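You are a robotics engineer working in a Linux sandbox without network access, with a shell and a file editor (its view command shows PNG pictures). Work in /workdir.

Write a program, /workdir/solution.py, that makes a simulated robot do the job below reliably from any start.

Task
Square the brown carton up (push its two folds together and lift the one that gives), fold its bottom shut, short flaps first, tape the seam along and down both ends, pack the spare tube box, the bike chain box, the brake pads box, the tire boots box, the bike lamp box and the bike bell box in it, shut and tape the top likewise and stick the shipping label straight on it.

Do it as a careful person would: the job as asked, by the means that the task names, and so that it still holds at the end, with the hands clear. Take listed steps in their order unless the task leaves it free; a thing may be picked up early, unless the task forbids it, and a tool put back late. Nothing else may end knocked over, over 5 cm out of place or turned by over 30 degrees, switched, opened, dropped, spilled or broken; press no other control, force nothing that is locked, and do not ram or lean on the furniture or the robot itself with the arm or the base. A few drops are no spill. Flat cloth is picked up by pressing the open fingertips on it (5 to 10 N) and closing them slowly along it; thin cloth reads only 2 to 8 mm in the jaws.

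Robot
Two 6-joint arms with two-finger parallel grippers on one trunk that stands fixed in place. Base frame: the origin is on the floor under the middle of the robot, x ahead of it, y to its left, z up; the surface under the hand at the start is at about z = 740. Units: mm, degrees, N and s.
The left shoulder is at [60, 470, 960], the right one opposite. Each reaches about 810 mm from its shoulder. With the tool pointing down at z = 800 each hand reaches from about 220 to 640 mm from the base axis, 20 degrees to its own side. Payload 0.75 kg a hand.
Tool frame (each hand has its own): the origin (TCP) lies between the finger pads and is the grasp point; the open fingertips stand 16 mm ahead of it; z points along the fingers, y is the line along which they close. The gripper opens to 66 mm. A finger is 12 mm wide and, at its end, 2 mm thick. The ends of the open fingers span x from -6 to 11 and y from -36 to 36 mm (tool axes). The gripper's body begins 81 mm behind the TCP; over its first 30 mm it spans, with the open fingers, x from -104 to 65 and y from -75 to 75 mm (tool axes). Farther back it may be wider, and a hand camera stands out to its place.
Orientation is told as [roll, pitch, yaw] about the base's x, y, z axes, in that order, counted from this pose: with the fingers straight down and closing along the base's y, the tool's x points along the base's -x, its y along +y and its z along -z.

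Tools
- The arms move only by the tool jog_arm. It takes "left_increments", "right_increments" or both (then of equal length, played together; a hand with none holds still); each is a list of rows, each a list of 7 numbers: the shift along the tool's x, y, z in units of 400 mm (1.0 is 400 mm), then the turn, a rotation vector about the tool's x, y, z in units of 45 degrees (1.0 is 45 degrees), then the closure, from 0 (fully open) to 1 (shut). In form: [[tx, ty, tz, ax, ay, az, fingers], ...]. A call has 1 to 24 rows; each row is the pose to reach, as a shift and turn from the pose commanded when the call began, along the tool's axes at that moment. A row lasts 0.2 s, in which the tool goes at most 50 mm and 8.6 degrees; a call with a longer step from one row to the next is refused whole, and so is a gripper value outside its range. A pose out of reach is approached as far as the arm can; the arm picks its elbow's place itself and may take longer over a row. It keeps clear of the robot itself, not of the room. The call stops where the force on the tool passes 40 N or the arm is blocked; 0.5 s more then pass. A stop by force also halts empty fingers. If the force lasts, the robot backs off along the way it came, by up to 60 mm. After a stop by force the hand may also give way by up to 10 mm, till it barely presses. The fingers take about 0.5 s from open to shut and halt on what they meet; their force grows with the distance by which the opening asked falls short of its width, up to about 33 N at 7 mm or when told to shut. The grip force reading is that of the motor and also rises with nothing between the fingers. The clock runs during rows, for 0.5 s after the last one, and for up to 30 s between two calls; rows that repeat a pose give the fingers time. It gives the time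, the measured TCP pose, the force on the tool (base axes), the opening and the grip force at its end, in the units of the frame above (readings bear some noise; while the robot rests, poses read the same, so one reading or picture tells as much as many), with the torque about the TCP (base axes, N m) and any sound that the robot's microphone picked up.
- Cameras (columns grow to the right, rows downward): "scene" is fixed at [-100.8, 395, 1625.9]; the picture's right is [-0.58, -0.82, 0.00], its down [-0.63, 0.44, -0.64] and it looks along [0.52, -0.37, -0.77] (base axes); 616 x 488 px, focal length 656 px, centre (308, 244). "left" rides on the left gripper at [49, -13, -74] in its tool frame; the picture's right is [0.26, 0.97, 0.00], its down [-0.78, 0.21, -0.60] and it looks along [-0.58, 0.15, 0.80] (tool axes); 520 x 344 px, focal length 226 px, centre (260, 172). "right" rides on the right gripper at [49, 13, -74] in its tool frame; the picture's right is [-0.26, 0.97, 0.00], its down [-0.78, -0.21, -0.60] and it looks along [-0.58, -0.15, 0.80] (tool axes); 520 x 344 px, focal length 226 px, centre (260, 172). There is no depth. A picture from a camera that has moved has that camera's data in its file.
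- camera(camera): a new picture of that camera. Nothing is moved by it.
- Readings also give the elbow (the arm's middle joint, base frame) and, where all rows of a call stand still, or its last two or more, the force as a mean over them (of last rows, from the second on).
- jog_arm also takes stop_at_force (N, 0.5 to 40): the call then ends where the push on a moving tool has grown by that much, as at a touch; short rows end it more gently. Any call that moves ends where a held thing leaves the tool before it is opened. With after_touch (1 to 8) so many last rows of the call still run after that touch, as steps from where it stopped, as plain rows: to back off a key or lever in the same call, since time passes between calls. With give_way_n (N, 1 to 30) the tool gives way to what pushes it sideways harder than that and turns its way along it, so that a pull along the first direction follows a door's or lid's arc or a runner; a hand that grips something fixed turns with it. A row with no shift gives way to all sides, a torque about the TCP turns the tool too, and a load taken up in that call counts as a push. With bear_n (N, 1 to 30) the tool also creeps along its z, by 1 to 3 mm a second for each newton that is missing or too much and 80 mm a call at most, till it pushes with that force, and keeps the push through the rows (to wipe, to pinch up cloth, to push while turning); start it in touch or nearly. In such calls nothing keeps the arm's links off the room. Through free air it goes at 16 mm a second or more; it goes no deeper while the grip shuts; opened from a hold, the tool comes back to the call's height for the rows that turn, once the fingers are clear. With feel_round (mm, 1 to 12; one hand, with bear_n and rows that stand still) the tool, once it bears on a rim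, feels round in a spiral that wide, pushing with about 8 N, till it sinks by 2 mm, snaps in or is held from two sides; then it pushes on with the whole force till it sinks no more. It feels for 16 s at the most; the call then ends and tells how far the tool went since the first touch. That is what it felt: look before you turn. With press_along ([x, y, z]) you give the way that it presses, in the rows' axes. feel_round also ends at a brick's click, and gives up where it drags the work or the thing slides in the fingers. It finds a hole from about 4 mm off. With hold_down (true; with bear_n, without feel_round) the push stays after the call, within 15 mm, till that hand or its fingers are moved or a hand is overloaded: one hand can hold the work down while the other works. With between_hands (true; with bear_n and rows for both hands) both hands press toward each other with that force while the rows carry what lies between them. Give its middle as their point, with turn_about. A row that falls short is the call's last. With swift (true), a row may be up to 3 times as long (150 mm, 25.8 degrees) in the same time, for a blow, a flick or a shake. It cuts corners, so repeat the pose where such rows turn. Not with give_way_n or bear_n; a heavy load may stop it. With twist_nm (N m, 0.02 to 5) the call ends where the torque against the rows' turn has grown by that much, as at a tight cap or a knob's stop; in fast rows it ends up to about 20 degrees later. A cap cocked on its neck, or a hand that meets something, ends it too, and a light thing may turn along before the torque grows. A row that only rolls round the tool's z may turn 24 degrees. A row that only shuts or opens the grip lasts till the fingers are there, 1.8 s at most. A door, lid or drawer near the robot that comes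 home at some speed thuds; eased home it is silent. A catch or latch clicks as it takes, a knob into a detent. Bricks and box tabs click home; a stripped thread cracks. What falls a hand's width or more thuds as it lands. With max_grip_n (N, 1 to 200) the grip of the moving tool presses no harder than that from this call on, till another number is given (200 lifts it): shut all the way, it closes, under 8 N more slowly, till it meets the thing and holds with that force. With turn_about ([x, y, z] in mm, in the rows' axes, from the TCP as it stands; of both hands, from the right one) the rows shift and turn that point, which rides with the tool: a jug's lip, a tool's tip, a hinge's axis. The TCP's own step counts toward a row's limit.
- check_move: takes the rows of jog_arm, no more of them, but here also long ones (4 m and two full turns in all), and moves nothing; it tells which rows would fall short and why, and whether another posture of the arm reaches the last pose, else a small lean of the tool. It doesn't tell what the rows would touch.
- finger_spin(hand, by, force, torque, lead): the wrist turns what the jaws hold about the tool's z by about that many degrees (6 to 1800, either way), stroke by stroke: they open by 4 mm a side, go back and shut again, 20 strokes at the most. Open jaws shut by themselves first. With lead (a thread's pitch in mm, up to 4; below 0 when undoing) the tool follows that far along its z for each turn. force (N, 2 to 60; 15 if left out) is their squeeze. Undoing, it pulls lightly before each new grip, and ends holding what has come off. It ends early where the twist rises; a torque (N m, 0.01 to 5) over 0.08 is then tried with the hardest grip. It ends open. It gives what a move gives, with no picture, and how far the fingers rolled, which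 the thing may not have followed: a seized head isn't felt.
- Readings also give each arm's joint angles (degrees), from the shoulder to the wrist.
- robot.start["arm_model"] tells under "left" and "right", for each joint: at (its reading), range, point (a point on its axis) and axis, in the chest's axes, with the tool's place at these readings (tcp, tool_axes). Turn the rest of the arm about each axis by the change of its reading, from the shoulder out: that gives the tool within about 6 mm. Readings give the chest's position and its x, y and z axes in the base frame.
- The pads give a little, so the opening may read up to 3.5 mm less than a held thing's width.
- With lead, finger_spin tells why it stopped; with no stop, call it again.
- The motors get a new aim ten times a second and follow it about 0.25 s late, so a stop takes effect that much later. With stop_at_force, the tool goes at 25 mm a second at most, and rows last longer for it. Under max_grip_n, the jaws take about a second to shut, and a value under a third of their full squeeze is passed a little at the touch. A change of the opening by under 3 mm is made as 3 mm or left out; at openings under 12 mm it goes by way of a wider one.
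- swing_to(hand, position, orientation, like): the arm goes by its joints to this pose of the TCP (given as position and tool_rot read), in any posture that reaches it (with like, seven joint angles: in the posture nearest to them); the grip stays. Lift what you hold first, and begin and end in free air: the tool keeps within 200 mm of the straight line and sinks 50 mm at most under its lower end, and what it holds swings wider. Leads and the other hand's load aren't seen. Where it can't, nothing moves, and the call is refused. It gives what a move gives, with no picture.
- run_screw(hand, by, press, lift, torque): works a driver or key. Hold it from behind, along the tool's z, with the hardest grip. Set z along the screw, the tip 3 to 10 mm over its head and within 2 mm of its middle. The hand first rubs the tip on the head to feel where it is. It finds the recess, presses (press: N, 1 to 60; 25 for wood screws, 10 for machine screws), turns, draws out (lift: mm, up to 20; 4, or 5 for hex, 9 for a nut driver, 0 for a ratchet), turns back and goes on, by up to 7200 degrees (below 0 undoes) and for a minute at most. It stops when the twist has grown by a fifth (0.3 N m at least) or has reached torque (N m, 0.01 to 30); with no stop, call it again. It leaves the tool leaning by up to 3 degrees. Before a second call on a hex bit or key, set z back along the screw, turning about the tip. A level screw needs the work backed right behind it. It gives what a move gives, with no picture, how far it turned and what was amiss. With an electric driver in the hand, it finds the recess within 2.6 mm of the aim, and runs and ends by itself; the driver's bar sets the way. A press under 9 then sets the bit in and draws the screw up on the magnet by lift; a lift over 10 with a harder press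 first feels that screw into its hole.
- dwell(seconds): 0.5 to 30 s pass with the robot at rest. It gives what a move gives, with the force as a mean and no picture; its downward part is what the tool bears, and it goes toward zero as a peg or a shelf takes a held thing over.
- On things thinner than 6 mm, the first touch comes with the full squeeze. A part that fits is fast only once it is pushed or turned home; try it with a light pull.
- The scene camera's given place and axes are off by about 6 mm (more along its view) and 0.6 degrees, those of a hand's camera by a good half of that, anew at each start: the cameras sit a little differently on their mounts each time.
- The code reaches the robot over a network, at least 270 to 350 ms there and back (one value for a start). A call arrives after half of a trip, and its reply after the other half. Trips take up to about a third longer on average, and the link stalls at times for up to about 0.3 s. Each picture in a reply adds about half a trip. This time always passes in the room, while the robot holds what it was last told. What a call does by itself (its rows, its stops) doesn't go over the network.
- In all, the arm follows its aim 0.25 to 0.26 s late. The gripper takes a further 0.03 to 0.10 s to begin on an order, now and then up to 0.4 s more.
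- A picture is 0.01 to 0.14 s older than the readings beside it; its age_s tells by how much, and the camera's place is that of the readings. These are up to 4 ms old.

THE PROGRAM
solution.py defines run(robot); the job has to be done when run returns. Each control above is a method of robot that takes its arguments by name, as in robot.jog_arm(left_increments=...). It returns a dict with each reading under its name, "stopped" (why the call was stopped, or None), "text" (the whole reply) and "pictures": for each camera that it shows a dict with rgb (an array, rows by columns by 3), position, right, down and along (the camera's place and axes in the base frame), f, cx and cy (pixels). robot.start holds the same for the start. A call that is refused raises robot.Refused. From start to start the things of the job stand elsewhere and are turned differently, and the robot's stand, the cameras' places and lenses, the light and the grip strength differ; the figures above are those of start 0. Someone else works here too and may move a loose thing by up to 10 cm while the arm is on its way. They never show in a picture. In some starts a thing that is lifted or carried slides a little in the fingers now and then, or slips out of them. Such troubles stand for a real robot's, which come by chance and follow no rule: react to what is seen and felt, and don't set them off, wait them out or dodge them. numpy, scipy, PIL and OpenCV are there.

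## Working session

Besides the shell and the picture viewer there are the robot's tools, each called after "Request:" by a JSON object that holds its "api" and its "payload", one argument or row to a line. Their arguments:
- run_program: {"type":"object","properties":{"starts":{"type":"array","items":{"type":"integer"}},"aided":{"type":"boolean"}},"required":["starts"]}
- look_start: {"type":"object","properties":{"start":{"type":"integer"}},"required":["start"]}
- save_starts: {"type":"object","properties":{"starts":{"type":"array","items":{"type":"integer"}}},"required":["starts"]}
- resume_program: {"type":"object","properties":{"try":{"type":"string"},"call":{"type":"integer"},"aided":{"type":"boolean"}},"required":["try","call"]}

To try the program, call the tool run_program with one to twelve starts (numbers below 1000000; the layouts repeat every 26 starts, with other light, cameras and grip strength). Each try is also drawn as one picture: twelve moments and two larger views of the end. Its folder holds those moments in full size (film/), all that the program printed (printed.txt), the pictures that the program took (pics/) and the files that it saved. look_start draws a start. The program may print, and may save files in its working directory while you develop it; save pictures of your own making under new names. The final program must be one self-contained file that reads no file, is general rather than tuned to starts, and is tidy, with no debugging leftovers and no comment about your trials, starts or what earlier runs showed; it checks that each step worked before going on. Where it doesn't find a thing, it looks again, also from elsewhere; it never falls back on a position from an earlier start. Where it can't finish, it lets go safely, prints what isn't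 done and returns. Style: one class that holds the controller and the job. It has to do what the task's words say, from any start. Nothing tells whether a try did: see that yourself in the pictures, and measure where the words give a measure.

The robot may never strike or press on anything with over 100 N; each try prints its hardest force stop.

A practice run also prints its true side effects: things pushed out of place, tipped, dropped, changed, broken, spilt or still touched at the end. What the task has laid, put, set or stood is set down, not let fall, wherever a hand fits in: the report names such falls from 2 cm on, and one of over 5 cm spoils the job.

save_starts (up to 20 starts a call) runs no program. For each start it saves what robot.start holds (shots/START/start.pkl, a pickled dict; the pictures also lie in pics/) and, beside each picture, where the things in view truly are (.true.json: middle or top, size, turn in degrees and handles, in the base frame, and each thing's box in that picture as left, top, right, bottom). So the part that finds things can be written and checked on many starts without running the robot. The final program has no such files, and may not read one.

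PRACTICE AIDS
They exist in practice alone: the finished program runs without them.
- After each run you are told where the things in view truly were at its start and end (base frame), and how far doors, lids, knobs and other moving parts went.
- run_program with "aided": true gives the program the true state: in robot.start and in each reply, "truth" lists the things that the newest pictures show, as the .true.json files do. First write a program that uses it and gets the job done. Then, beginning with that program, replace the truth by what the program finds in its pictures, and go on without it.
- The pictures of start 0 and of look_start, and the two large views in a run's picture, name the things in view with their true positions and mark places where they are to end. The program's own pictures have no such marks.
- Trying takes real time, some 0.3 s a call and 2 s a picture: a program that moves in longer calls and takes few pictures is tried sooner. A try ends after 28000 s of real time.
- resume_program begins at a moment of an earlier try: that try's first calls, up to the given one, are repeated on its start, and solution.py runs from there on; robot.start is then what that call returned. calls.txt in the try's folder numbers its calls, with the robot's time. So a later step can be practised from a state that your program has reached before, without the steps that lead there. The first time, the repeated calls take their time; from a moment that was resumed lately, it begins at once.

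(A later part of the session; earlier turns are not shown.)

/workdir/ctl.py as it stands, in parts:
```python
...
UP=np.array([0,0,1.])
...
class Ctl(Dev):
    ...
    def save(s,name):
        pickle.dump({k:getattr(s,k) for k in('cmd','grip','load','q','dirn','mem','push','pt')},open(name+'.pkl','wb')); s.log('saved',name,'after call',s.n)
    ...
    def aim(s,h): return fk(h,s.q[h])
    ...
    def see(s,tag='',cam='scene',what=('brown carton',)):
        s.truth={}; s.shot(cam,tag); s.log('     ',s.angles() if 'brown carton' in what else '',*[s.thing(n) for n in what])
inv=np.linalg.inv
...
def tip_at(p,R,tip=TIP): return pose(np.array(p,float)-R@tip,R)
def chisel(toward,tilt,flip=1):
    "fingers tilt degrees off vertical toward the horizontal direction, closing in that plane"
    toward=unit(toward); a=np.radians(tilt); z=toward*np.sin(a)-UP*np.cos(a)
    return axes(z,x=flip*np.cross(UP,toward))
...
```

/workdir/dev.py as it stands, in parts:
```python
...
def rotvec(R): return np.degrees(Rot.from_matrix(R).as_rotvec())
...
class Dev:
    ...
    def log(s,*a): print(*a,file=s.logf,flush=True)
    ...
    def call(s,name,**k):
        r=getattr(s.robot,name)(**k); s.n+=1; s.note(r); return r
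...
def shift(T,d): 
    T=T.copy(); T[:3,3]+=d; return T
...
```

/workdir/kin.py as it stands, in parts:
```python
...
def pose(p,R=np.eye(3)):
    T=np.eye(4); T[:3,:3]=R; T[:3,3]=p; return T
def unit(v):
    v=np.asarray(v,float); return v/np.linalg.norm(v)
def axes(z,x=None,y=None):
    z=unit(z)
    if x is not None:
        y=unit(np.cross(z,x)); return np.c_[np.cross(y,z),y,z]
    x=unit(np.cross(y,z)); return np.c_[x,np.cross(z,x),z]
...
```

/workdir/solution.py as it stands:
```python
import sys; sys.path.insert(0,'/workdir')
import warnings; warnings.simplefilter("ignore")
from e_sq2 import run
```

Request:
{"api": "resume_program", "payload": {
  "try": "runs/015_start21",
  "call": 16,
  "aided": true
}}

```text
start 21: the program ran to its end; ended at 80 s after 31 calls; force stops 0; side effects: none; picture: runs/016_start21/film.png
truly, at the start (base frame, mm): brown carton middle [405.0, 35.0, 742.0], turned -90.0 degrees; spare tube box middle [535.0, 345.0, 760.0], turned -4.0 degrees; brown carton inside top [360.0, 35.0, 823.0], turned -90.0 degrees; bike chain box middle [525.0, 240.0, 752.0], turned 3.0 degrees; brake pads box middle [410.0, 350.0, 751.0], turned 5.0 degrees; tire boots box middle [405.0, 245.0, 751.0], turned -6.0 degrees; bike lamp box middle [305.0, 345.0, 757.0], turned -86.0 degrees; bike bell box middle [305.0, 240.0, 759.0], turned -95.0 degrees; shipping label middle [490.0, -500.0, 815.0], turned -90.0 degrees; brown carton back bottom flap middle [314.0, -125.0, 751.0], turned to 0.0 degrees (shut 90.0, open 0.0); brown carton back wall middle [405.0, -125.0, 751.0], turned to 178.0 degrees (shut 90.0, open 0.0); brown carton front bottom flap middle [314.0, 35.0, 742.0], turned to 0.0 degrees (shut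 90.0, open 0.0); brown carton left bottom flap middle [318.0, 70.0, 748.0], turned to 0.0 degrees (shut 90.0, open 0.0); brown carton back top flap middle [496.0, -125.0, 751.0], turned to 0.0 degrees (shut 90.0, open 0.0); brown carton left wall middle [405.0, 70.0, 748.0], turned to 2.0 degrees (shut 90.0, open 0.0); brown carton front top flap middle [496.0, 35.0, 742.0], turned to 0.0 degrees (shut 90.0, open 0.0)
truly, at the end (base frame, mm): brown carton middle [361.0, 109.0, 761.0], turned -74.0 degrees; spare tube box middle [535.0, 345.0, 760.0], turned -4.0 degrees; brown carton inside top [322.0, 84.0, 842.0], turned -74.0 degrees; bike chain box middle [525.0, 240.0, 752.0], turned 3.0 degrees; brake pads box middle [410.0, 350.0, 751.0], turned 5.0 degrees; tire boots box middle [405.0, 245.0, 751.0], turned -6.0 degrees; bike lamp box middle [305.0, 345.0, 757.0], turned -86.0 degrees; bike bell box middle [305.0, 240.0, 759.0], turned -95.0 degrees; shipping label middle [490.0, -500.0, 815.0], turned -90.0 degrees; brown carton left bottom flap middle [268.0, 118.0, 795.0], turned to 0.1 degrees (shut 90.0, open 0.0); brown carton back wall middle [405.0, -44.0, 785.0], turned to 163.0 degrees (shut 90.0, open 0.0); brown carton front bottom flap middle [273.0, 84.0, 762.0], turned to 0.9 degrees (shut 90.0, open 0.0); brown carton back top flap middle [493.0, -19.0, 785.0], turned to 0.0 degrees (shut 90.0, open 0.0); brown carton left wall middle [352.0, 142.0, 795.0], turned to 17.0 degrees (shut 90.0, open 0.0); brown carton back bottom flap middle [317.0, -69.0, 785.0], turned to 0.0 degrees (shut 90.0, open 0.0); brown carton front top flap middle [449.0, 135.0, 762.0], turned to 0.6 degrees (shut 90.0, open 0.0)
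truly, parts that move: brown carton back bottom flap turns from 90 (shut) to 0 (open) degrees: 0 at the start, 0 to 0 on the way, 0 at the end; brown carton back wall turns from 90 (shut) to 0 (open) degrees: 178 at the start, 105.4 to 178 on the way, 163 at the end; brown carton front bottom flap turns from 90 (shut) to 0 (open) degrees: 0 at the start, 0 to 0.9 on the way, 0.9 at the end; brown carton left bottom flap turns from 90 (shut) to 0 (open) degrees: 0 at the start, 0 to 0.1 on the way, 0.1 at the end; brown carton back top flap turns from 90 (shut) to 0 (open) degrees: 0 at the start, 0 to 0 on the way, 0 at the end; brown carton left wall turns from 90 (shut) to 0 (open) degrees: 2 at the start, 2 to 74.6 on the way, 17 at the end; brown carton front top flap turns from 90 (shut) to 0 (open) degrees: 0 at the start, 0 to 0.6 on the way, 0.6 at the end; brown carton left top flap turns from 90 (shut) to 0 (open) degrees: 0 at the start, 0 to 0.1 on the way, 0.1 at the end
```

```bash
cd /workdir && ./last.sh 4 0.8
```

```text
runs/016_start21
#1    l p[405 152 742] e[ 0 1 -1] F[2 1 2] | r p[ 405 -164 881] e[ 0 -1 -1] F[ 1 -2 -4]
      ktf=0 kw=121 ftf=0 lbf=0 ltf=0 lw=58 rbf=0 ([404.0, 34.0, 744.0], -90.0, 0, [742.0, 746.0], None)
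#3    l p[404 153 744] e[-1 2 -2] F[2 1 2] | r p[ 406 -127 898] e[ 1 -2 -1] F[-7 -7 2]
      ktf=0 kw=105 ftf=0 lbf=0 ltf=0 lw=74 rbf=0 ([403.0, 35.0, 745.0], -89.0, 1, [741.0, 749.0], None)
#5    l p[405 165 772] e[ 0 4 -4] F[ 7 -3 -8]
#6    l p[376 214 874] e[ 1 3 -2] F[ 7 -3 -4]
      ktf=0 kw=119 ftf=0 lbf=0 ltf=0 lw=60 rbf=0 ([385.0, 105.0, 832.0], -85.0, 20, [791.0, 874.0], None)
#8 t34.7 swing  
     l p[230  91 848] e[ 0  1 -2] F[ 1 -1  3]
#9   {'left hand out of reach, approached as far as the arm can': "row 1 (row 1: the arm would meet the robot's body; short by 25.0 mm and 1.0 degrees)"} l p[230 91 847] e[-75 41 88] F[1 0 3]
#10   {'left hand out of reach, approached as far as the arm can': "row 1 (row 1: the arm would meet the robot's body; short by 7.0 mm and 0.0 degrees)"} l p[230 91 847] e[-75 41 104] F[0 0 3]
      kbf=0 ktf=0 kw=161 fbf=0 lbf=0 ltf=0 lw=18 ([361.0, 109.0, 761.0], -74.0, 10, [740.0, 783.0], None)
saved held after call 11
#12    r p[405 -83 903] e[ 0 0 -1] F[-7 -5 2]
      kbf=0 ktf=0 kw=161 fbf=0 lbf=0 ltf=0 lw=18 ([361.0, 109.0, 761.0], -74.0, 10, [740.0, 783.0], None)
#14    r p[ 405 -227 812] e[0 1 0] F[2 1 4]
      kbf=0 kw=161 fbf=0 lbf=0 ltf=0 lw=18 ([361.0, 109.0, 761.0], -74.0, 10, [740.0, 783.0], None)
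#16    r p[ 405 -111 901] e[ 0 0 -1] F[-7 -6 0]
#17    r p[405 -29 894] e[ 0 -1 -1] F[-6 -4 2]
      kbf=0 ktf=0 kw=161 fbf=0 ftf=0 lbf=0 lw=18 ([361.0, 109.0, 761.0], -74.0, 10, [740.0, 783.0], None)
#19    r p[ 406 -197 856] e[ 1 -1 -1] F[2 0 3]
      kbf=0 ktf=0 kw=161 fbf=0 lbf=0 lw=18 ([361.0, 109.0, 761.0], -74.0, 10, [740.0, 783.0], None)
#21    r p[405 -54 902] e[0 2 0] F[-7 -5 2]
#22    r p[405 19 867] e[0 0 1] F[-6 -6 3]
      kbf=0 ktf=0 kw=161 fbf=0 ftf=0 lbf=0 lw=18 ([361.0, 109.0, 761.0], -74.0, 10, [740.0, 783.0], None)
#24    r p[ 405 -150 888] e[ 0 0 -1] F[ 9 6 -3]
      kbf=0 ktf=0 kw=161 fbf=0 lbf=0 lw=18 ([361.0, 109.0, 761.0], -74.0, 10, [740.0, 783.0], None)
#26    r p[404 -3 882] e[-1 0 0] F[-6 -5 2]
#27    r p[405 56 826] e[0 0 2] F[-6 -7 5]
      ktf=0 kw=162 fbf=0 ftf=0 lbf=0 ltf=0 lw=17 ([361.0, 109.0, 761.0], -74.0, 10, [740.0, 783.0], None)
#29    r p[405 -97 902] e[ 0 0 -1] F[ 9 7 -5]
      kbf=0 ktf=0 kw=163 fbf=0 lbf=0 ltf=0 lw=17 ([361.0, 109.0, 761.0], -74.0, 10, [740.0, 783.0], None)
#31    r p[405 40 847] e[0 0 0] F[-6 -7 4]
```

View /workdir/v/a.png

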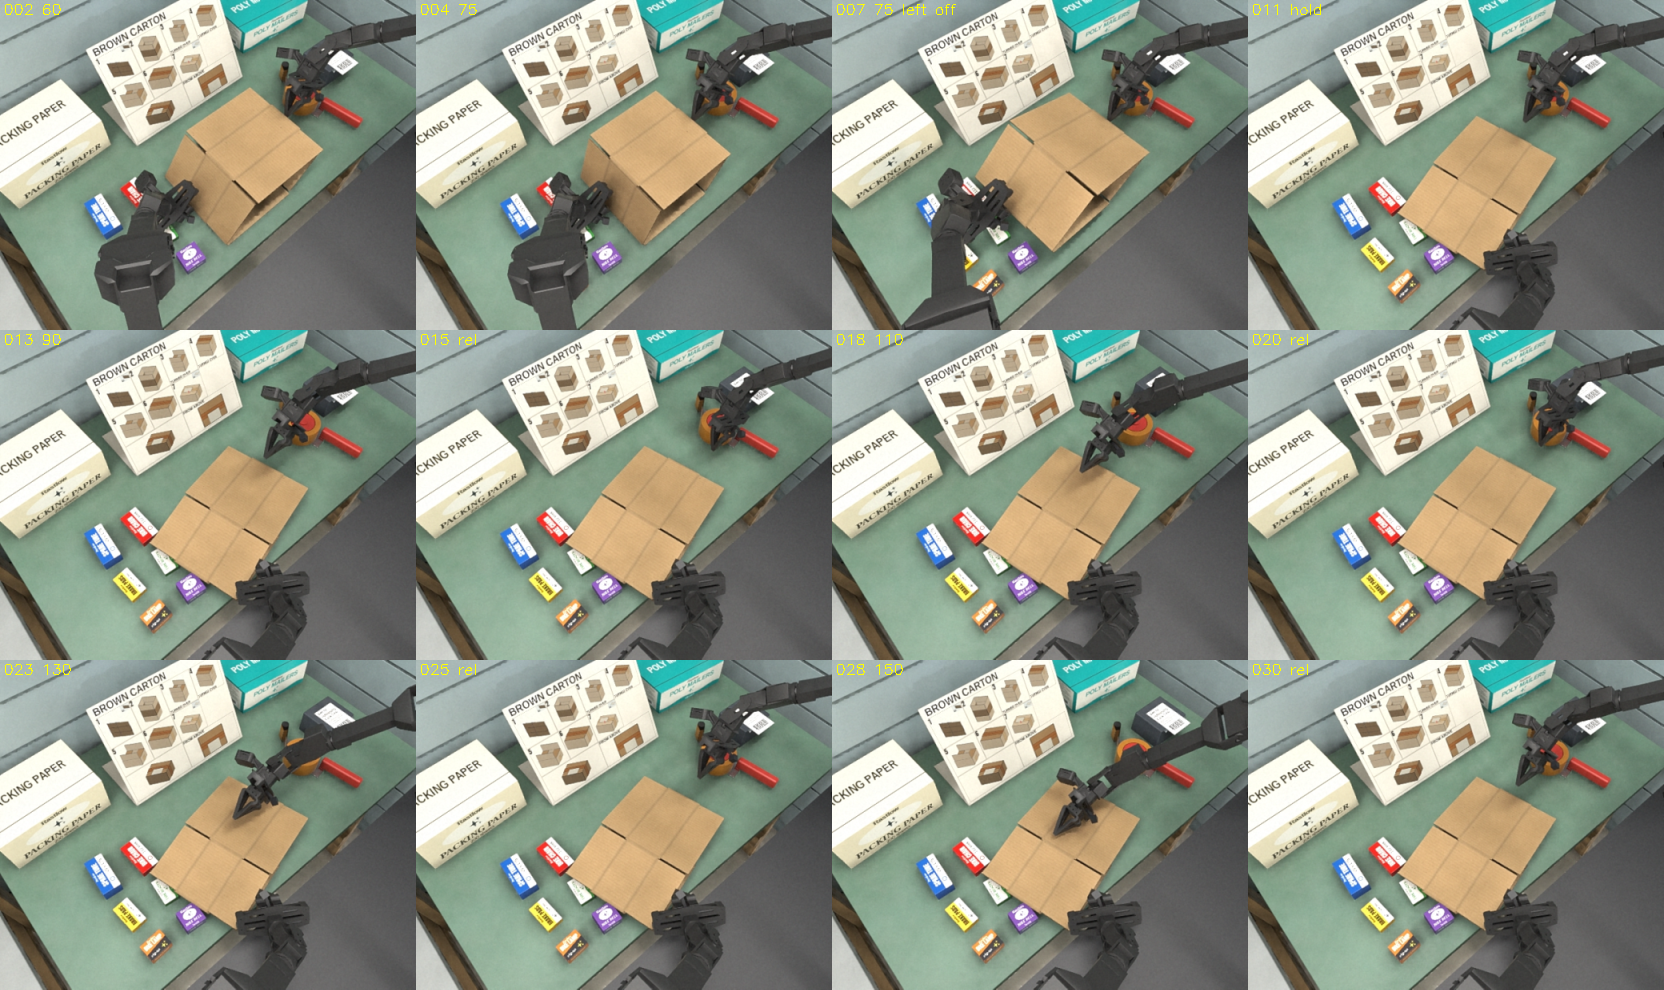

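```bash
cd /workdir && cat > e_sq2.py <<'E'
from ctl import *
def run(robot):
    d=Ctl(robot,state='/workdir/runs/015_start21/half.pkl'); u=np.array([0,1,0.]); c=np.array([405,34,740.])
    def rot(v,a): a=np.radians(a); return u*(v[0]*np.cos(a)-v[1]*np.sin(a))+UP*(v[0]*np.sin(a)+v[1]*np.cos(a))
    def P(th,ph,s):
        a=np.radians(th); B=c+u*(-115-s)+UP*3.4
        return B+rot([232,-2],ph), B+rot([-160*np.cos(a)-2,160*np.sin(a)+.5],ph)
    def go(th,ph,s,tl,tr,F,**k):
        A,C=P(th,ph,s); n=unit(A-C)
        d.go(left=tip_at(A,chisel(-u,tl,-1)),right=tip_at(C,chisel(u,tr,1)),pl=-F*n,pr=F*n,v=8,w=3,**k)
    go(60,0,15,29,33,3); go(75,0,40,34,42,3); go(85,0,70,45,48,3); go(92,0,80,48,50,2); d.see('92')
    d.save('sq92'); A,C=P(92,0,80)
    for k in (20,40,60):
        A,C=P(92-k/2,0,80); d.go(right=tip_at(C,chisel(u,50,1)),pl=0,pr=0,v=8); d.see('back %d'%(92-k/2))
E
```

```text
(no output)
```

Request:
{"api": "resume_program", "payload": {
  "try": "runs/015_start21",
  "call": 16,
  "aided": true
}}

```text
start 21: the program ran to its end; ended at 36 s after 11 calls; force stops 0; side effects: bs carton is still touched; picture: runs/017_start21/film.png
truly, at the start (base frame, mm): brown carton middle [405.0, 35.0, 742.0], turned -90.0 degrees; spare tube box middle [535.0, 345.0, 760.0], turned -4.0 degrees; brown carton inside top [360.0, 35.0, 823.0], turned -90.0 degrees; bike chain box middle [525.0, 240.0, 752.0], turned 3.0 degrees; brake pads box middle [410.0, 350.0, 751.0], turned 5.0 degrees; tire boots box middle [405.0, 245.0, 751.0], turned -6.0 degrees; bike lamp box middle [305.0, 345.0, 757.0], turned -86.0 degrees; bike bell box middle [305.0, 240.0, 759.0], turned -95.0 degrees; shipping label middle [490.0, -500.0, 815.0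], turned -90.0 degrees; brown carton back bottom flap middle [314.0, -125.0, 751.0], turned to 0.0 degrees (shut 90.0, open 0.0); brown carton back wall middle [405.0, -125.0, 751.0], turned to 178.0 degrees (shut 90.0, open 0.0); brown carton front bottom flap middle [314.0, 35.0, 742.0], turned to 0.0 degrees (shut 90.0, open 0.0); brown carton left bottom flap middle [318.0, 70.0, 748.0], turned to 0.0 degrees (shut 90.0, open 0.0); brown carton back top flap middle [496.0, -125.0, 751.0], turned to 0.0 degrees (shut 90.0, open 0.0); brown carton left wall middle [405.0, 70.0, 748.0], turned to 2.0 degrees (shut 90.0, open 0.0); brown carton front top flap middle [496.0, 35.0, 742.0], turned to 0.0 degrees (shut 90.0, open 0.0)
truly, at the end (base frame, mm): brown carton middle [401.0, -47.0, 742.0], turned -90.0 degrees; spare tube box middle [535.0, 345.0, 760.0], turned -4.0 degrees; brown carton inside top [356.0, -47.0, 823.0], turned -90.0 degrees; bike chain box middle [525.0, 240.0, 752.0], turned 3.0 degrees; tire boots box middle [405.0, 245.0, 751.0], turned -6.0 degrees; bike lamp box middle [305.0, 345.0, 757.0], turned -86.0 degrees; bike bell box middle [305.0, 240.0, 759.0], turned -95.0 degrees; shipping label middle [490.0, -500.0, 815.0], turned -90.0 degrees; brown carton left wall middle [401.0, 2.0, 788.0], turned to 32.3 degrees (shut 90.0, open 0.0); brown carton back wall middle [401.0, -182.0, 831.0], turned to 147.7 degrees (shut 90.0, open 0.0); brown carton right wall middle [401.0, -230.0, 785.0], turned to 32.3 degrees (shut 90.0, open 0.0); brown carton left top flap middle [488.0, 2.0, 788.0], turned to 0.0 degrees (shut 90.0, open 0.0); brown carton back top flap middle [493.0, -182.0, 831.0], turned to 0.0 degrees (shut 90.0, open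 0.0); brown carton left bottom flap middle [313.0, 2.0, 788.0], turned to 0.0 degrees (shut 90.0, open 0.0); brown carton back bottom flap middle [310.0, -182.0, 831.0], turned to 0.0 degrees (shut 90.0, open 0.0); brown carton right top flap middle [489.0, -230.0, 785.0], turned to -0.0 degrees (shut 90.0, open 0.0)
truly, parts that move: brown carton back bottom flap turns from 90 (shut) to 0 (open) degrees: 0 at the start, 0 to 0 on the way, 0 at the end; brown carton back wall turns from 90 (shut) to 0 (open) degrees: 178 at the start, 87.5 to 178 on the way, 147.7 at the end; brown carton front bottom flap turns from 90 (shut) to 0 (open) degrees: 0 at the start, 0 to 0 on the way, 0 at the end; brown carton left bottom flap turns from 90 (shut) to 0 (open) degrees: 0 at the start, 0 to 0 on the way, 0 at the end; brown carton back top flap turns from 90 (shut) to 0 (open) degrees: 0 at the start, 0 to 0 on the way, 0 at the end; brown carton left wall turns from 90 (shut) to 0 (open) degrees: 2 at the start, 2 to 92.5 on the way, 32.3 at the end; brown carton front top flap turns from 90 (shut) to 0 (open) degrees: 0 at the start, 0 to 0 on the way, 0 at the end; brown carton right wall turns from 90 (shut) to 0 (open) degrees: 46.3 at the start, 32.3 to 92.5 on the way, 32.3 at the end
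```

```bash
cd /workdir && ./last.sh 4 0.8
```

```text
runs/017_start21
#1    l p[407 138 741] e[2 2 0] F[-6 8 4] | r p[ 405 -177 882] e[0 1 0] F[ 3 0 -4]
#2    l p[404 110 743] e[-1 -1 2] F[-5 6 3] | r p[ 402 -162 898] e[-3 2 0] F[ 8 3 -2]
#3    l p[403 78 744] e[-2 -3 2] F[-6 5 4] | r p[ 403 -165 905] e[-2 2 2] F[5 1 2]
#4    l p[403 70 742] e[-2 -1 0] F[-5 6 4] | r p[ 403 -157 903] e[-2 0 -1] F[-4 -5 4]
      kbf=0 ktf=0 kw=87 lbf=0 ltf=0 lw=92 rbf=0 rtf=0 rw=92 ([402.0, -47.0, 744.0], -90.0, 1, [740.0, 747.0], None)
saved sq92 after call 5
#6    r p[ 406 -187 902] e[ 1 -2 0] F[10 3 -5] | l p[402 70 742] e[-3 -1 0] F[-6 5 4]
      kbf=0 ktf=0 kw=98 fbf=0 lbf=0 ltf=0 lw=81 rbf=0 rw=81 ([401.0, -47.0, 743.0], -90.0, 0, [740.0, 745.0], None)
#8    r p[ 405 -214 895] e[ 0 -1 -1] F[ 9 2 -5] | l p[402 70 742] e[-3 -1 0] F[-4 5 3]
      kbf=0 ktf=0 kw=108 fbf=0 lbf=0 ltf=0 lw=71 rbf=0 rw=71 ([401.0, -47.0, 742.0], -90.0, 0, [740.0, 744.0], None)
#10    r p[ 405 -238 885] e[0 1 0] F[2 2 2] | l p[402 70 742] e[-3 -1 0] F[-5 4 4]
      kbf=0 ktf=0 kw=147 lbf=0 ltf=0 lw=32 rbf=0 rw=32 ([401.0, -47.0, 742.0], -90.0, 0, [740.0, 743.0], None)
```

```bash
cd /workdir && cat > e_sq3.py <<'E'
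from ctl import *
def run(robot):
    d=Ctl(robot,state='/workdir/runs/017_start21/sq92.pkl'); u=np.array([0,1,0.]); c=np.array([405,34,740.])
    def rot(v,a): a=np.radians(a); return u*(v[0]*np.cos(a)-v[1]*np.sin(a))+UP*(v[0]*np.sin(a)+v[1]*np.cos(a))
    def P(th,ph,s):
        a=np.radians(th); B=c+u*(-115-s)+UP*3.4
        return B+rot([232,-2],ph), B+rot([-160*np.cos(a)-2,160*np.sin(a)+.5],ph)
    def go(th,ph,s,tl,tr,F,**k):
        A,C=P(th,ph,s); n=unit(A-C)
        d.go(left=tip_at(A,chisel(-u,tl,-1)),right=tip_at(C,chisel(u,tr,1)),pl=-F*n,pr=F*n,v=10,w=3,**k)
    go(95,8,80,52,52,2); go(100,18,70,55,55,2); d.see('100')
    go(110,25,70,55,55,2); go(120,32,70,55,55,2); d.see('120')
    go(130,38,70,55,55,2); go(140,44,70,55,55,2); d.see('140'); d.save('sq140')
    for th,ph in ((125,28),(110,13),(100,4),(90,0),(80,0),(70,0)):
        go(th,ph,70,55,55,0); d.see('back %d'%th)
E
sed -i 's/e_sq2 /e_sq3 /' solution.py
```

```text
(no output)
```

Request:
{"api": "resume_program", "payload": {
  "try": "runs/017_start21",
  "call": 21,
  "aided": true
}}

```text
start 21: the program ran to its end; ended at 53 s after 21 calls; force stops 0; side effects: bs carton left is still touched; picture: runs/018_start21/film.png
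truly, at the start (base frame, mm): brown carton middle [405.0, 35.0, 742.0], turned -90.0 degrees; spare tube box middle [535.0, 345.0, 760.0], turned -4.0 degrees; brown carton inside top [360.0, 35.0, 823.0], turned -90.0 degrees; bike chain box middle [525.0, 240.0, 752.0], turned 3.0 degrees; brake pads box middle [410.0, 350.0, 751.0], turned 5.0 degrees; tire boots box middle [405.0, 245.0, 751.0], turned -6.0 degrees; bike lamp box middle [305.0, 345.0, 757.0], turned -86.0 degrees; bike bell box middle [305.0, 240.0, 759.0], turned -95.0 degrees; shipping label middle [490.0, -500.0, 815.0], turned -90.0 degrees; brown carton back bottom flap middle [314.0, -125.0, 751.0], turned to 0.0 degrees (shut 90.0, open 0.0); brown carton back wall middle [405.0, -125.0, 751.0], turned to 178.0 degrees (shut 90.0, open 0.0); brown carton front bottom flap middle [314.0, 35.0, 742.0], turned to 0.0 degrees (shut 90.0, open 0.0); brown carton left bottom flap middle [318.0, 70.0, 748.0], turned to 0.0 degrees (shut 90.0, open 0.0); brown carton back top flap middle [496.0, -125.0, 751.0], turned to 0.0 degrees (shut 90.0, open 0.0); brown carton left wall middle [405.0, 70.0, 748.0], turned to 2.0 degrees (shut 90.0, open 0.0); brown carton front top flap middle [496.0, 35.0, 742.0], turned to 0.0 degrees (shut 90.0, open 0.0)
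truly, at the end (base frame, mm): brown carton middle [405.0, -39.0, 747.0], turned -91.0 degrees; spare tube box middle [535.0, 345.0, 760.0], turned -4.0 degrees; bike chain box middle [525.0, 240.0, 752.0], turned 3.0 degrees; tire boots box middle [405.0, 245.0, 751.0], turned -6.0 degrees; bike lamp box middle [305.0, 345.0, 757.0], turned -86.0 degrees; bike bell box middle [305.0, 240.0, 759.0], turned -95.0 degrees; shipping label middle [490.0, -500.0, 815.0], turned -90.0 degrees; brown carton left wall middle [407.0, 55.0, 831.0], turned to 75.6 degrees (shut 90.0, open 0.0); brown carton right wall middle [402.0, -179.0, 820.0], turned to 75.6 degrees (shut 90.0, open 0.0); brown carton left top flap middle [494.0, 53.0, 831.0], turned to 0.0 degrees (shut 90.0, open 0.0); brown carton left bottom flap middle [319.0, 56.0, 831.0], turned to 0.0 degrees (shut 90.0, open 0.0); brown carton right top flap middle [490.0, -180.0, 820.0], turned to -0.0 degrees (shut 90.0, open 0.0); brown carton right bottom flap middle [315.0, -177.0, 820.0], turned to -0.0 degrees (shut 90.0, open 0.0); brown carton back wall middle [404.0, -85.0, 904.0], turned to 104.4 degrees (shut 90.0, open 0.0); brown carton front top flap middle [496.0, -40.0, 747.0], turned to 0.0 degrees (shut 90.0, open 0.0); brown carton back top flap middle [495.0, -87.0, 904.0], turned to 0.0 degrees (shut 90.0, open 0.0)
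truly, parts that move: brown carton back bottom flap turns from 90 (shut) to 0 (open) degrees: 0 at the start, 0 to 0 on the way, 0 at the end; brown carton back wall turns from 90 (shut) to 0 (open) degrees: 178 at the start, 45 to 178 on the way, 104.4 at the end; brown carton front bottom flap turns from 90 (shut) to 0 (open) degrees: 0 at the start, 0 to 0 on the way, 0 at the end; brown carton left bottom flap turns from 90 (shut) to 0 (open) degrees: 0 at the start, 0 to 0 on the way, 0 at the end; brown carton back top flap turns from 90 (shut) to 0 (open) degrees: 0 at the start, 0 to 0 on the way, 0 at the end; brown carton left wall turns from 90 (shut) to 0 (open) degrees: 2 at the start, 2 to 135 on the way, 75.6 at the end; brown carton front top flap turns from 90 (shut) to 0 (open) degrees: 0 at the start, 0 to 0 on the way, 0 at the end; brown carton right wall turns from 90 (shut) to 0 (open) degrees: 46.3 at the start, 46.3 to 135 on the way, 75.6 at the end
```

```bash
cd /workdir && ./last.sh 5 0.7; tail -12 runs/017_start21/calls.txt | cut -c1-100
```

```text
runs/018_start21
#1    l p[402 68 772] e[-3 -1 -2] F[ 8 -5 -8] | r p[ 404 -169 903] e[0 3 0] F[7 2 1]
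#2    l p[402 69 810] e[-3 -1 -3] F[ 7 -5 -8] | r p[ 404 -174 901] e[-1 1 0] F[ 2 -1 4]
      kbf=0 ktf=0 kw=80 fbf=0 lbf=0 ltf=0 lw=99 rbf=0 rw=99 ([401.0, -42.0, 776.0], -90.0, 18, [740.0, 813.0], None)
#4    l p[404 60 836] e[-1 0 -3] F[ 1 1 -7] | r p[ 404 -166 902] e[-1 1 0] F[-6 -5 2]
#5    l p[402 46 862] e[-3 -1 -3] F[ 1 1 -7] | r p[ 404 -159 902] e[-1 0 0] F[-6 -6 3]
      kbf=0 ktf=0 kw=60 fbf=0 lbf=0 ltf=0 lw=119 rbf=0 rw=119 ([401.0, -53.0, 802.0], -90.0, 32, [740.0, 865.0], None)
#7    l p[404 31 883] e[-1 -2 -1] F[ 0 1 -6] | r p[ 405 -147 903] e[0 1 0] F[-7 -6 3]
#8    l p[410 23 896] e[ 5 6 -7] F[ 0 6 -6] | r p[ 410 -142 903] e[ 5 -6 1] F[ -7 -10 4]
      kbf=0 ktf=0 kw=45 fbf=0 lbf=0 ltf=0 lw=135 rbf=0 rw=135 ([406.0, -62.0, 820.0], -92.0, 43, [740.0, 899.0], None)
saved sq140 after call 9
#10    l p[404 56 849] e[-1 1 -2] F[ 1 -1 3] | r p[ 406 -133 902] e[1 1 0] F[-5 -5 2]
      kbf=0 ktf=0 kw=55 fbf=0 lbf=0 ltf=0 lw=124 rbf=0 rw=124 ([403.0, -49.0, 795.0], -90.0, 28, [740.0, 850.0], None)
#12    l p[405 76 792] e[ 0 0 -1] F[0 0 3] | r p[ 407 -133 902] e[1 1 0] F[-6 -4 2]
      kbf=0 ktf=0 kw=70 fbf=0 lbf=0 ltf=0 lw=109 rbf=0 rtf=0 rw=109 ([402.0, -40.0, 767.0], -90.0, 13, [740.0, 794.0], None)
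#14    l p[403 81 756] e[-1 0 -1] F[-4 4 4] | r p[ 407 -134 902] e[ 2 2 -1] F[ 8 5 -3]
      kbf=0 ktf=0 kw=79 lbf=0 ltf=0 lw=100 rbf=0 rtf=0 rw=100 ([402.0, -37.0, 749.0], -90.0, 4, [740.0, 758.0], None)
#16    l p[410 80 753] e[ 5 -1 12] F[-16 13 26] | r p[ 405 -153 903] e[ 0 0 -1] F[ 7 4 -4]
      kbf=0 ktf=0 kw=87 lbf=0 ltf=0 lw=92 rbf=0 rtf=0 rw=92 ([405.0, -39.0, 747.0], -91.0, 3, [740.0, 754.0], None)
#18    l p[409 80 752] e[ 4 -1 11] F[-15 12 27] | r p[ 405 -180 901] e[ 0 1 -1] F[ 8 3 -5]
      kbf=0 ktf=0 kw=97 fbf=0 lbf=0 ltf=0 lw=82 rbf=0 rw=82 ([405.0, -39.0, 747.0], -91.0, 3, [740.0, 754.0], None)
#20    l p[409 80 753] e[ 4 -1 11] F[-14 12 26] | r p[ 405 -207 895] e[0 0 0] F[ 7 3 -5]
      kbf=0 ktf=0 kw=104 fbf=0 lbf=0 ltf=0 lw=75 rbf=0 rw=75 ([405.0, -39.0, 747.0], -91.0, 3, [740.0, 754.0], None)
16 22.7 s camera
17 24.5 s jog_arm
18 26.1 s jog_arm
19 27.8 s jog_arm
20 29.0 s jog_arm
21 29.3 s camera
22 31.1 s jog_arm
23 31.4 s camera
24 33.2 s jog_arm
25 33.5 s camera
26 35.3 s jog_arm
27 35.6 s camera
```

View /workdir/v/a.png

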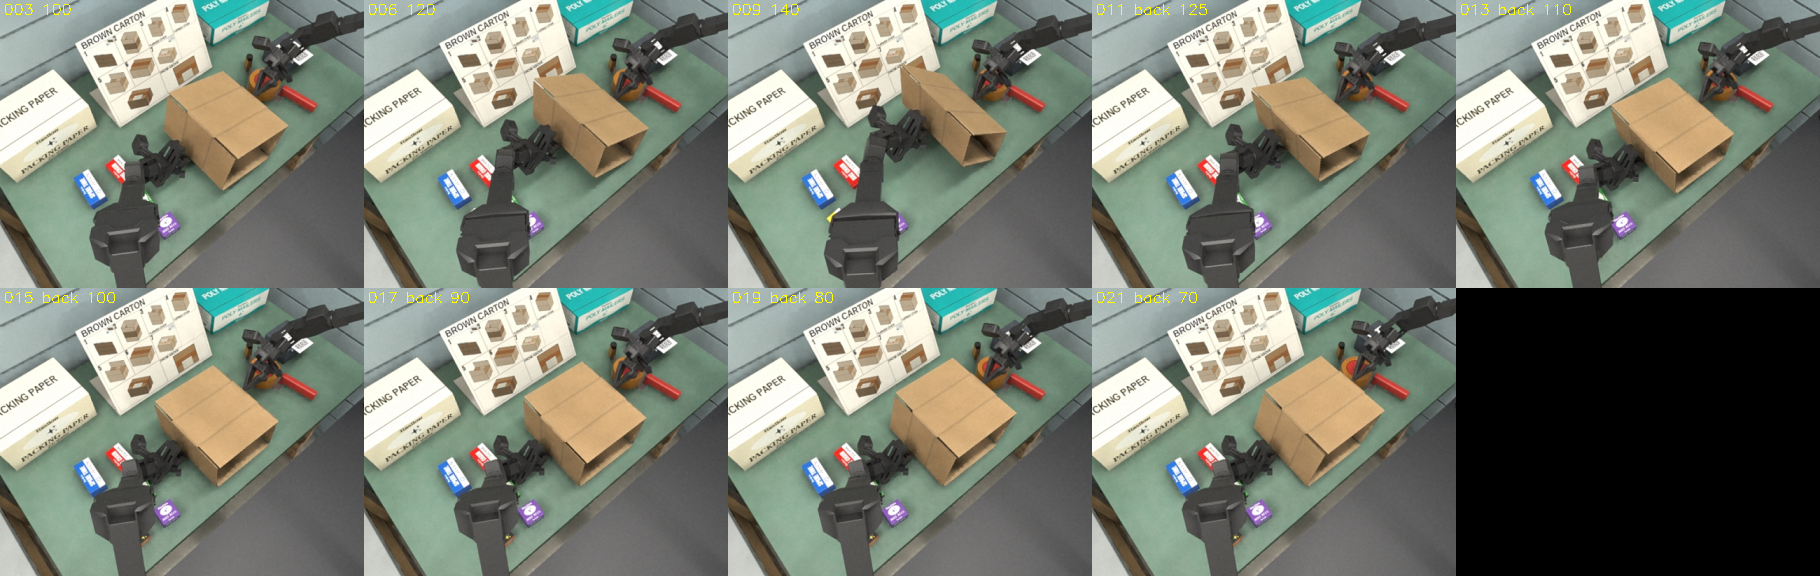

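```bash
cd /workdir
cat > e_sq4.py <<'E'
from ctl import *
def run(robot):
    d=Ctl(robot,state='/workdir/runs/018_start21/sq140.pkl'); u=np.array([0,1,0.]); c=np.array([405,34,740.])
    def rot(v,a): a=np.radians(a); return u*(v[0]*np.cos(a)-v[1]*np.sin(a))+UP*(v[0]*np.sin(a)+v[1]*np.cos(a))
    def P(th,ph,s):
        a=np.radians(th); B=c+u*(-115-s)+UP*3.4
        return B+rot([232,-2],ph), B+rot([-160*np.cos(a)-2,160*np.sin(a)+.5],ph)
    def go(th,ph,s,tl,tr,F,**k):
        A,C=P(th,ph,s); n=unit(A-C)
        d.go(left=tip_at(A,chisel(-u,tl,-1)),right=tip_at(C,chisel(u,tr,1)),pl=-F*n,pr=F*n,v=10,w=3,**k)
    d.call('dwell',seconds=30)
    for th,ph in ((125,28),(110,13),(100,4),(90,0),(80,0),(70,0)):
        go(th,ph,70,np.interp(th,[90,110],[47,55]),55,0)
        if th<95: d.see('back %d'%th)
    d.call('dwell',seconds=10); d.see('')
    d.go(left=shift(d.aim('left'),[0,12,0]),right=shift(d.aim('right'),[0,-20,40]),v=10)
    d.go(left=shift(d.aim('left'),[0,20,120])); d.see('off'); d.save('off')
E
sed -i 's/e_sq3 /e_sq4 /' solution.py
```

```text
(no output)
```

Request:
{"api": "resume_program", "payload": {
  "try": "runs/018_start21",
  "call": 30,
  "aided": true
}}

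```text
start 21: the program ran to its end; ended at 98 s after 15 calls; force stops 0; side effects: none; picture: runs/019_start21/film.png
truly, at the start (base frame, mm): brown carton middle [405.0, 35.0, 742.0], turned -90.0 degrees; spare tube box middle [535.0, 345.0, 760.0], turned -4.0 degrees; brown carton inside top [360.0, 35.0, 823.0], turned -90.0 degrees; bike chain box middle [525.0, 240.0, 752.0], turned 3.0 degrees; brake pads box middle [410.0, 350.0, 751.0], turned 5.0 degrees; tire boots box middle [405.0, 245.0, 751.0], turned -6.0 degrees; bike lamp box middle [305.0, 345.0, 757.0], turned -86.0 degrees; bike bell box middle [305.0, 240.0, 759.0], turned -95.0 degrees; shipping label middle [490.0, -500.0, 815.0], turned -90.0 degrees; brown carton back bottom flap middle [314.0, -125.0, 751.0], turned to 0.0 degrees (shut 90.0, open 0.0); brown carton back wall middle [405.0, -125.0, 751.0], turned to 178.0 degrees (shut 90.0, open 0.0); brown carton front bottom flap middle [314.0, 35.0, 742.0], turned to 0.0 degrees (shut 90.0, open 0.0); brown carton left bottom flap middle [318.0, 70.0, 748.0], turned to 0.0 degrees (shut 90.0, open 0.0); brown carton back top flap middle [496.0, -125.0, 751.0], turned to 0.0 degrees (shut 90.0, open 0.0); brown carton left wall middle [405.0, 70.0, 748.0], turned to 2.0 degrees (shut 90.0, open 0.0); brown carton front top flap middle [496.0, 35.0, 742.0], turned to 0.0 degrees (shut 90.0, open 0.0)
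truly, at the end (base frame, mm): brown carton middle [403.0, -40.0, 742.0], turned -90.0 degrees; spare tube box middle [535.0, 345.0, 760.0], turned -4.0 degrees; bike chain box middle [525.0, 240.0, 752.0], turned 3.0 degrees; brake pads box middle [410.0, 350.0, 751.0], turned 5.0 degrees; tire boots box middle [406.0, 246.0, 751.0], turned -5.0 degrees; bike bell box middle [305.0, 240.0, 759.0], turned -95.0 degrees; shipping label middle [490.0, -500.0, 815.0], turned -90.0 degrees; brown carton left wall middle [404.0, 81.0, 823.0], turned to 93.5 degrees (shut 90.0, open 0.0); brown carton left top flap middle [492.0, 81.0, 823.0], turned to 0.0 degrees (shut 90.0, open 0.0); brown carton left bottom flap middle [317.0, 82.0, 823.0], turned to 0.0 degrees (shut 90.0, open 0.0); brown carton right wall middle [403.0, -152.0, 824.0], turned to 93.5 degrees (shut 90.0, open 0.0); brown carton back wall middle [404.0, -30.0, 905.0], turned to 86.5 degrees (shut 90.0, open 0.0); brown carton right top flap middle [490.0, -153.0, 823.0], turned to -0.0 degrees (shut 90.0, open 0.0); brown carton right bottom flap middle [315.0, -152.0, 823.0], turned to -0.0 degrees (shut 90.0, open 0.0); brown carton back top flap middle [495.0, -31.0, 905.0], turned to 0.0 degrees (shut 90.0, open 0.0); brown carton back bottom flap middle [312.0, -30.0, 905.0], turned to 0.0 degrees (shut 90.0, open 0.0)
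truly, parts that move: brown carton back bottom flap turns from 90 (shut) to 0 (open) degrees: 0 at the start, 0 to 0 on the way, 0 at the end; brown carton back wall turns from 90 (shut) to 0 (open) degrees: 178 at the start, 45 to 178 on the way, 86.5 at the end; brown carton front bottom flap turns from 90 (shut) to 0 (open) degrees: 0 at the start, 0 to 0 on the way, 0 at the end; brown carton left bottom flap turns from 90 (shut) to 0 (open) degrees: 0 at the start, 0 to 0 on the way, 0 at the end; brown carton back top flap turns from 90 (shut) to 0 (open) degrees: 0 at the start, 0 to 0 on the way, 0 at the end; brown carton left wall turns from 90 (shut) to 0 (open) degrees: 2 at the start, 2 to 135 on the way, 93.5 at the end; brown carton front top flap turns from 90 (shut) to 0 (open) degrees: 0 at the start, 0 to 0 on the way, 0 at the end; brown carton right wall turns from 90 (shut) to 0 (open) degrees: 92.5 at the start, 92.5 to 135 on the way, 93.5 at the end
```

```bash
cd /workdir && ./last.sh 5 0.7
```

```text
runs/019_start21
#2    l p[404 55 850] e[-1 0 -1] F[ 1 -1 3] | r p[ 406 -133 902] e[1 1 0] F[-5 -4 2]
#3    l p[404 76 792] e[ 0 0 -2] F[1 0 3] | r p[ 406 -133 902] e[1 1 0] F[-5 -2 2]
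#4    l p[405 82 757] e[0 1 0] F[-5 5 6] | r p[ 406 -134 903] e[1 3 0] F[ 2 2 -2]
#5    l p[406 80 741] e[ 1 -1 0] F[-6 5 5] | r p[ 406 -153 904] e[1 0 0] F[ 9 4 -4]
      kbf=0 ktf=0 kw=86 fbf=0 lbf=0 ltf=0 lw=93 rbf=0 rtf=0 rw=93 ([403.0, -40.0, 742.0], -90.0, 0, [740.0, 743.0], None)
#7    l p[406 80 741] e[ 1 -1 0] F[-6 4 5] | r p[ 404 -180 900] e[-1 1 -1] F[ 8 4 -4]
      kbf=0 ktf=0 kw=86 fbf=0 lbf=0 ltf=0 lw=93 rbf=0 rtf=0 rw=93 ([403.0, -40.0, 742.0], -90.0, 0, [740.0, 743.0], None)
#9    l p[406 80 741] e[ 1 -1 0] F[-6 5 4] | r p[ 405 -208 894] e[0 0 0] F[ 8 3 -5]
      ktf=0 kw=86 fbf=0 lbf=0 ltf=0 lw=93 rbf=0 rtf=0 rw=93 ([403.0, -40.0, 742.0], -90.0, 0, [740.0, 743.0], None)
      ktf=0 kw=86 fbf=0 lbf=0 ltf=0 lw=93 rbf=0 rtf=0 rw=93 ([403.0, -40.0, 742.0], -90.0, 0, [740.0, 743.0], None)
#13    l p[403 92 741] e[-2 -1 0] F[ 6 -6 -7] | r p[ 405 -227 934] e[0 0 0] F[ 0 1 -6]
#14    l p[403 113 861] e[-2 0 -1] F[ 5 -4 -5]
      kbf=0 ktf=0 kw=86 lbf=0 ltf=0 lw=93 rbf=0 rtf=0 rw=93 ([403.0, -40.0, 742.0], -90.0, 0, [740.0, 743.0], None)
saved off after call 15
```

```bash
cd /workdir
cat > e_turn.py <<'E'
from ctl import *
X,Y=np.eye(3)[:2]
def palm(K,side,p,e,t,flip=1,off=0):
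    "open fingertips on the wall of carton K with inward normal n at p; e: closing direction; t: lean about e"
    n=K[:3,:3]@(-side*Y); e=K[:3,:3]@e; a=np.radians(t)
    z=n*np.cos(a)+np.cross(e,n)*np.sin(a)*side
    return tip_at(K[:3,:3]@np.array(p)+K[:3,3]-n*(off+5*abs(np.sin(a))),axes(z,y=e*flip))
def run(robot):
    d=Ctl(robot,state='/workdir/runs/019_start21/off.pkl')
    for h,s in (('left',1),):
        for z in (800,900,1000,1100):
          for y in (0,80,160,240):
            out=None
            for x in (260,220,180,140,100,60):
                T=pose(np.array([x,y,z])+199.7*unit([1,-.2,-.3]),axes([1,-.2,-.3],y=Y)); D=inv(d.cmd[h])@T
                r=robot.check_move(left_increments=[[*map(float,D[:3,3]/400),*map(float,rotvec(D[:3,:3])/45),0.]])
                if 'body' in r['text']: out=x; break
            d.log(z,y,out,r['text'][:200] if y==0 else '')
E
sed -i 's/e_sq4 /e_turn /' solution.py
```

```text
(no output)
```

Request:
{"api": "resume_program", "payload": {
  "try": "runs/019_start21",
  "call": 45
}}

```text
start 21: the program ran to its end; ended at 127 s after 96 calls; force stops 0; side effects: none; picture: runs/020_start21/film.png
truly, at the start (base frame, mm): brown carton middle [405.0, 35.0, 742.0], turned -90.0 degrees; spare tube box middle [535.0, 345.0, 760.0], turned -4.0 degrees; brown carton inside top [360.0, 35.0, 823.0], turned -90.0 degrees; bike chain box middle [525.0, 240.0, 752.0], turned 3.0 degrees; brake pads box middle [410.0, 350.0, 751.0], turned 5.0 degrees; tire boots box middle [405.0, 245.0, 751.0], turned -6.0 degrees; bike lamp box middle [305.0, 345.0, 757.0], turned -86.0 degrees; bike bell box middle [305.0, 240.0, 759.0], turned -95.0 degrees; shipping label middle [490.0, -500.0, 815.0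], turned -90.0 degrees; brown carton back bottom flap middle [314.0, -125.0, 751.0], turned to 0.0 degrees (shut 90.0, open 0.0); brown carton back wall middle [405.0, -125.0, 751.0], turned to 178.0 degrees (shut 90.0, open 0.0); brown carton front bottom flap middle [314.0, 35.0, 742.0], turned to 0.0 degrees (shut 90.0, open 0.0); brown carton left bottom flap middle [318.0, 70.0, 748.0], turned to 0.0 degrees (shut 90.0, open 0.0); brown carton back top flap middle [496.0, -125.0, 751.0], turned to 0.0 degrees (shut 90.0, open 0.0); brown carton left wall middle [405.0, 70.0, 748.0], turned to 2.0 degrees (shut 90.0, open 0.0); brown carton front top flap middle [496.0, 35.0, 742.0], turned to 0.0 degrees (shut 90.0, open 0.0)
truly, at the end (base frame, mm): brown carton middle [403.0, -40.0, 742.0], turned -90.0 degrees; spare tube box middle [535.0, 345.0, 760.0], turned -4.0 degrees; brown carton inside top [359.0, -40.0, 823.0], turned -90.0 degrees; bike chain box middle [525.0, 240.0, 752.0], turned 3.0 degrees; brake pads box middle [410.0, 350.0, 751.0], turned 5.0 degrees; tire boots box middle [406.0, 246.0, 751.0], turned -5.0 degrees; bike bell box middle [305.0, 240.0, 759.0], turned -95.0 degrees; shipping label middle [490.0, -500.0, 815.0], turned -90.0 degrees; brown carton left wall middle [404.0, 81.0, 823.0], turned to 93.5 degrees (shut 90.0, open 0.0); brown carton left top flap middle [492.0, 81.0, 823.0], turned to 0.0 degrees (shut 90.0, open 0.0); brown carton left bottom flap middle [317.0, 82.0, 823.0], turned to 0.0 degrees (shut 90.0, open 0.0); brown carton right wall middle [403.0, -152.0, 824.0], turned to 93.5 degrees (shut 90.0, open 0.0); brown carton back wall middle [404.0, -30.0, 905.0], turned to 86.5 degrees (shut 90.0, open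 0.0); brown carton right top flap middle [490.0, -153.0, 823.0], turned to -0.0 degrees (shut 90.0, open 0.0); brown carton right bottom flap middle [315.0, -152.0, 823.0], turned to -0.0 degrees (shut 90.0, open 0.0); brown carton back top flap middle [495.0, -31.0, 905.0], turned to 0.0 degrees (shut 90.0, open 0.0)
truly, parts that move: brown carton back bottom flap turns from 90 (shut) to 0 (open) degrees: 0 at the start, 0 to 0 on the way, 0 at the end; brown carton back wall turns from 90 (shut) to 0 (open) degrees: 178 at the start, 45 to 178 on the way, 86.5 at the end; brown carton front bottom flap turns from 90 (shut) to 0 (open) degrees: 0 at the start, 0 to 0 on the way, 0 at the end; brown carton left bottom flap turns from 90 (shut) to 0 (open) degrees: 0 at the start, 0 to 0 on the way, 0 at the end; brown carton back top flap turns from 90 (shut) to 0 (open) degrees: 0 at the start, 0 to 0 on the way, 0 at the end; brown carton left wall turns from 90 (shut) to 0 (open) degrees: 2 at the start, 2 to 135 on the way, 93.5 at the end; brown carton front top flap turns from 90 (shut) to 0 (open) degrees: 0 at the start, 0 to 0 on the way, 0 at the end; brown carton right wall turns from 90 (shut) to 0 (open) degrees: 135 at the start, 93.5 to 135 on the way, 93.5 at the end
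```

```bash
cd /workdir && ./last.sh 5 0.7
```

```text
runs/020_start21
800 0 None left hand would fall short: row 1 (row 1: the arm can't take that pose from this posture; short by 181.0 mm and 53.0 degrees; no clear posture reaches the last pose from here)
800 80 None 
800 160 None 
800 240 None 
900 0 60 left hand would fall short: row 1 (row 1: the arm would meet the robot's body; short by 48.0 mm and 16.0 degrees; no clear posture reaches the last pose from here; it does with the tool turned by [-2.
900 80 None 
900 160 None 
900 240 None 
1000 0 None left hand would fall short: row 1 (row 1: the arm can't take that pose from this posture; short by 152.0 mm and 50.0 degrees; another posture of the arm reaches the last pose)
1000 80 None 
1000 160 None 
1000 240 None 
1100 0 None every row is in reach
1100 80 None 
1100 160 None 
1100 240 None 
```

```bash
cd /workdir && ls runs/016_start21 runs/016_start21/film; python3 -c "
import cv2; im=cv2.imread('runs/016_start21/film.png'); print(im.shape); h=im.shape[0]; cv2.imwrite('v/b.png',im[int(h*.55):])"; grep -n "#8\|#9" -A1 runs/016_start21/log.txt | cut -c1-200; python3 -c "
import pickle; S=pickle.load(open('runs/016_start21/shot_011_scene.pkl','rb')); print(S['r']['left_joint angles'],S['r']['left_elbow'])"
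```

```text
runs/016_start21:
calls.txt
film
film.png
held.pkl
log.txt
pics
printed.txt
shot_002_scene.pkl
shot_004_scene.pkl
shot_007_scene.pkl
shot_011_scene.pkl
shot_013_scene.pkl
shot_015_scene.pkl
shot_018_scene.pkl
shot_020_scene.pkl
shot_023_scene.pkl
shot_025_scene.pkl
shot_028_scene.pkl
shot_030_scene.pkl
solution.py

runs/016_start21/film:
00_0s.png
01_12s.png
02_23s.png
03_28s.png
04_37s.png
05_40s.png
06_44s.png
07_51s.png
08_62s.png
09_66s.png
10_73s.png
11_80s.png
(1000, 1280, 3)
11:#8 t34.7 swing  
12-     l p[230  91 848] e[ 0  1 -2] F[ 1 -1  3]
13:#9   {'left hand out of reach, approached as far as the arm can': "row 1 (row 1: the arm would meet the robot's body; short by 25.0 mm and 1.0 degrees)"} l p[230 91 847] e[-75 41 88] F[1 0 3]
14-#10   {'left hand out of reach, approached as far as the arm can': "row 1 (row 1: the arm would meet the robot's body; short by 7.0 mm and 0.0 degrees)"} l p[230 91 847] e[-75 41 104] F[0 0 3]
[86.1, 14.5, 0.0, 132.9, -94.7, 37.0, -49.3] [69.0, 338.1, 1236.1]
```

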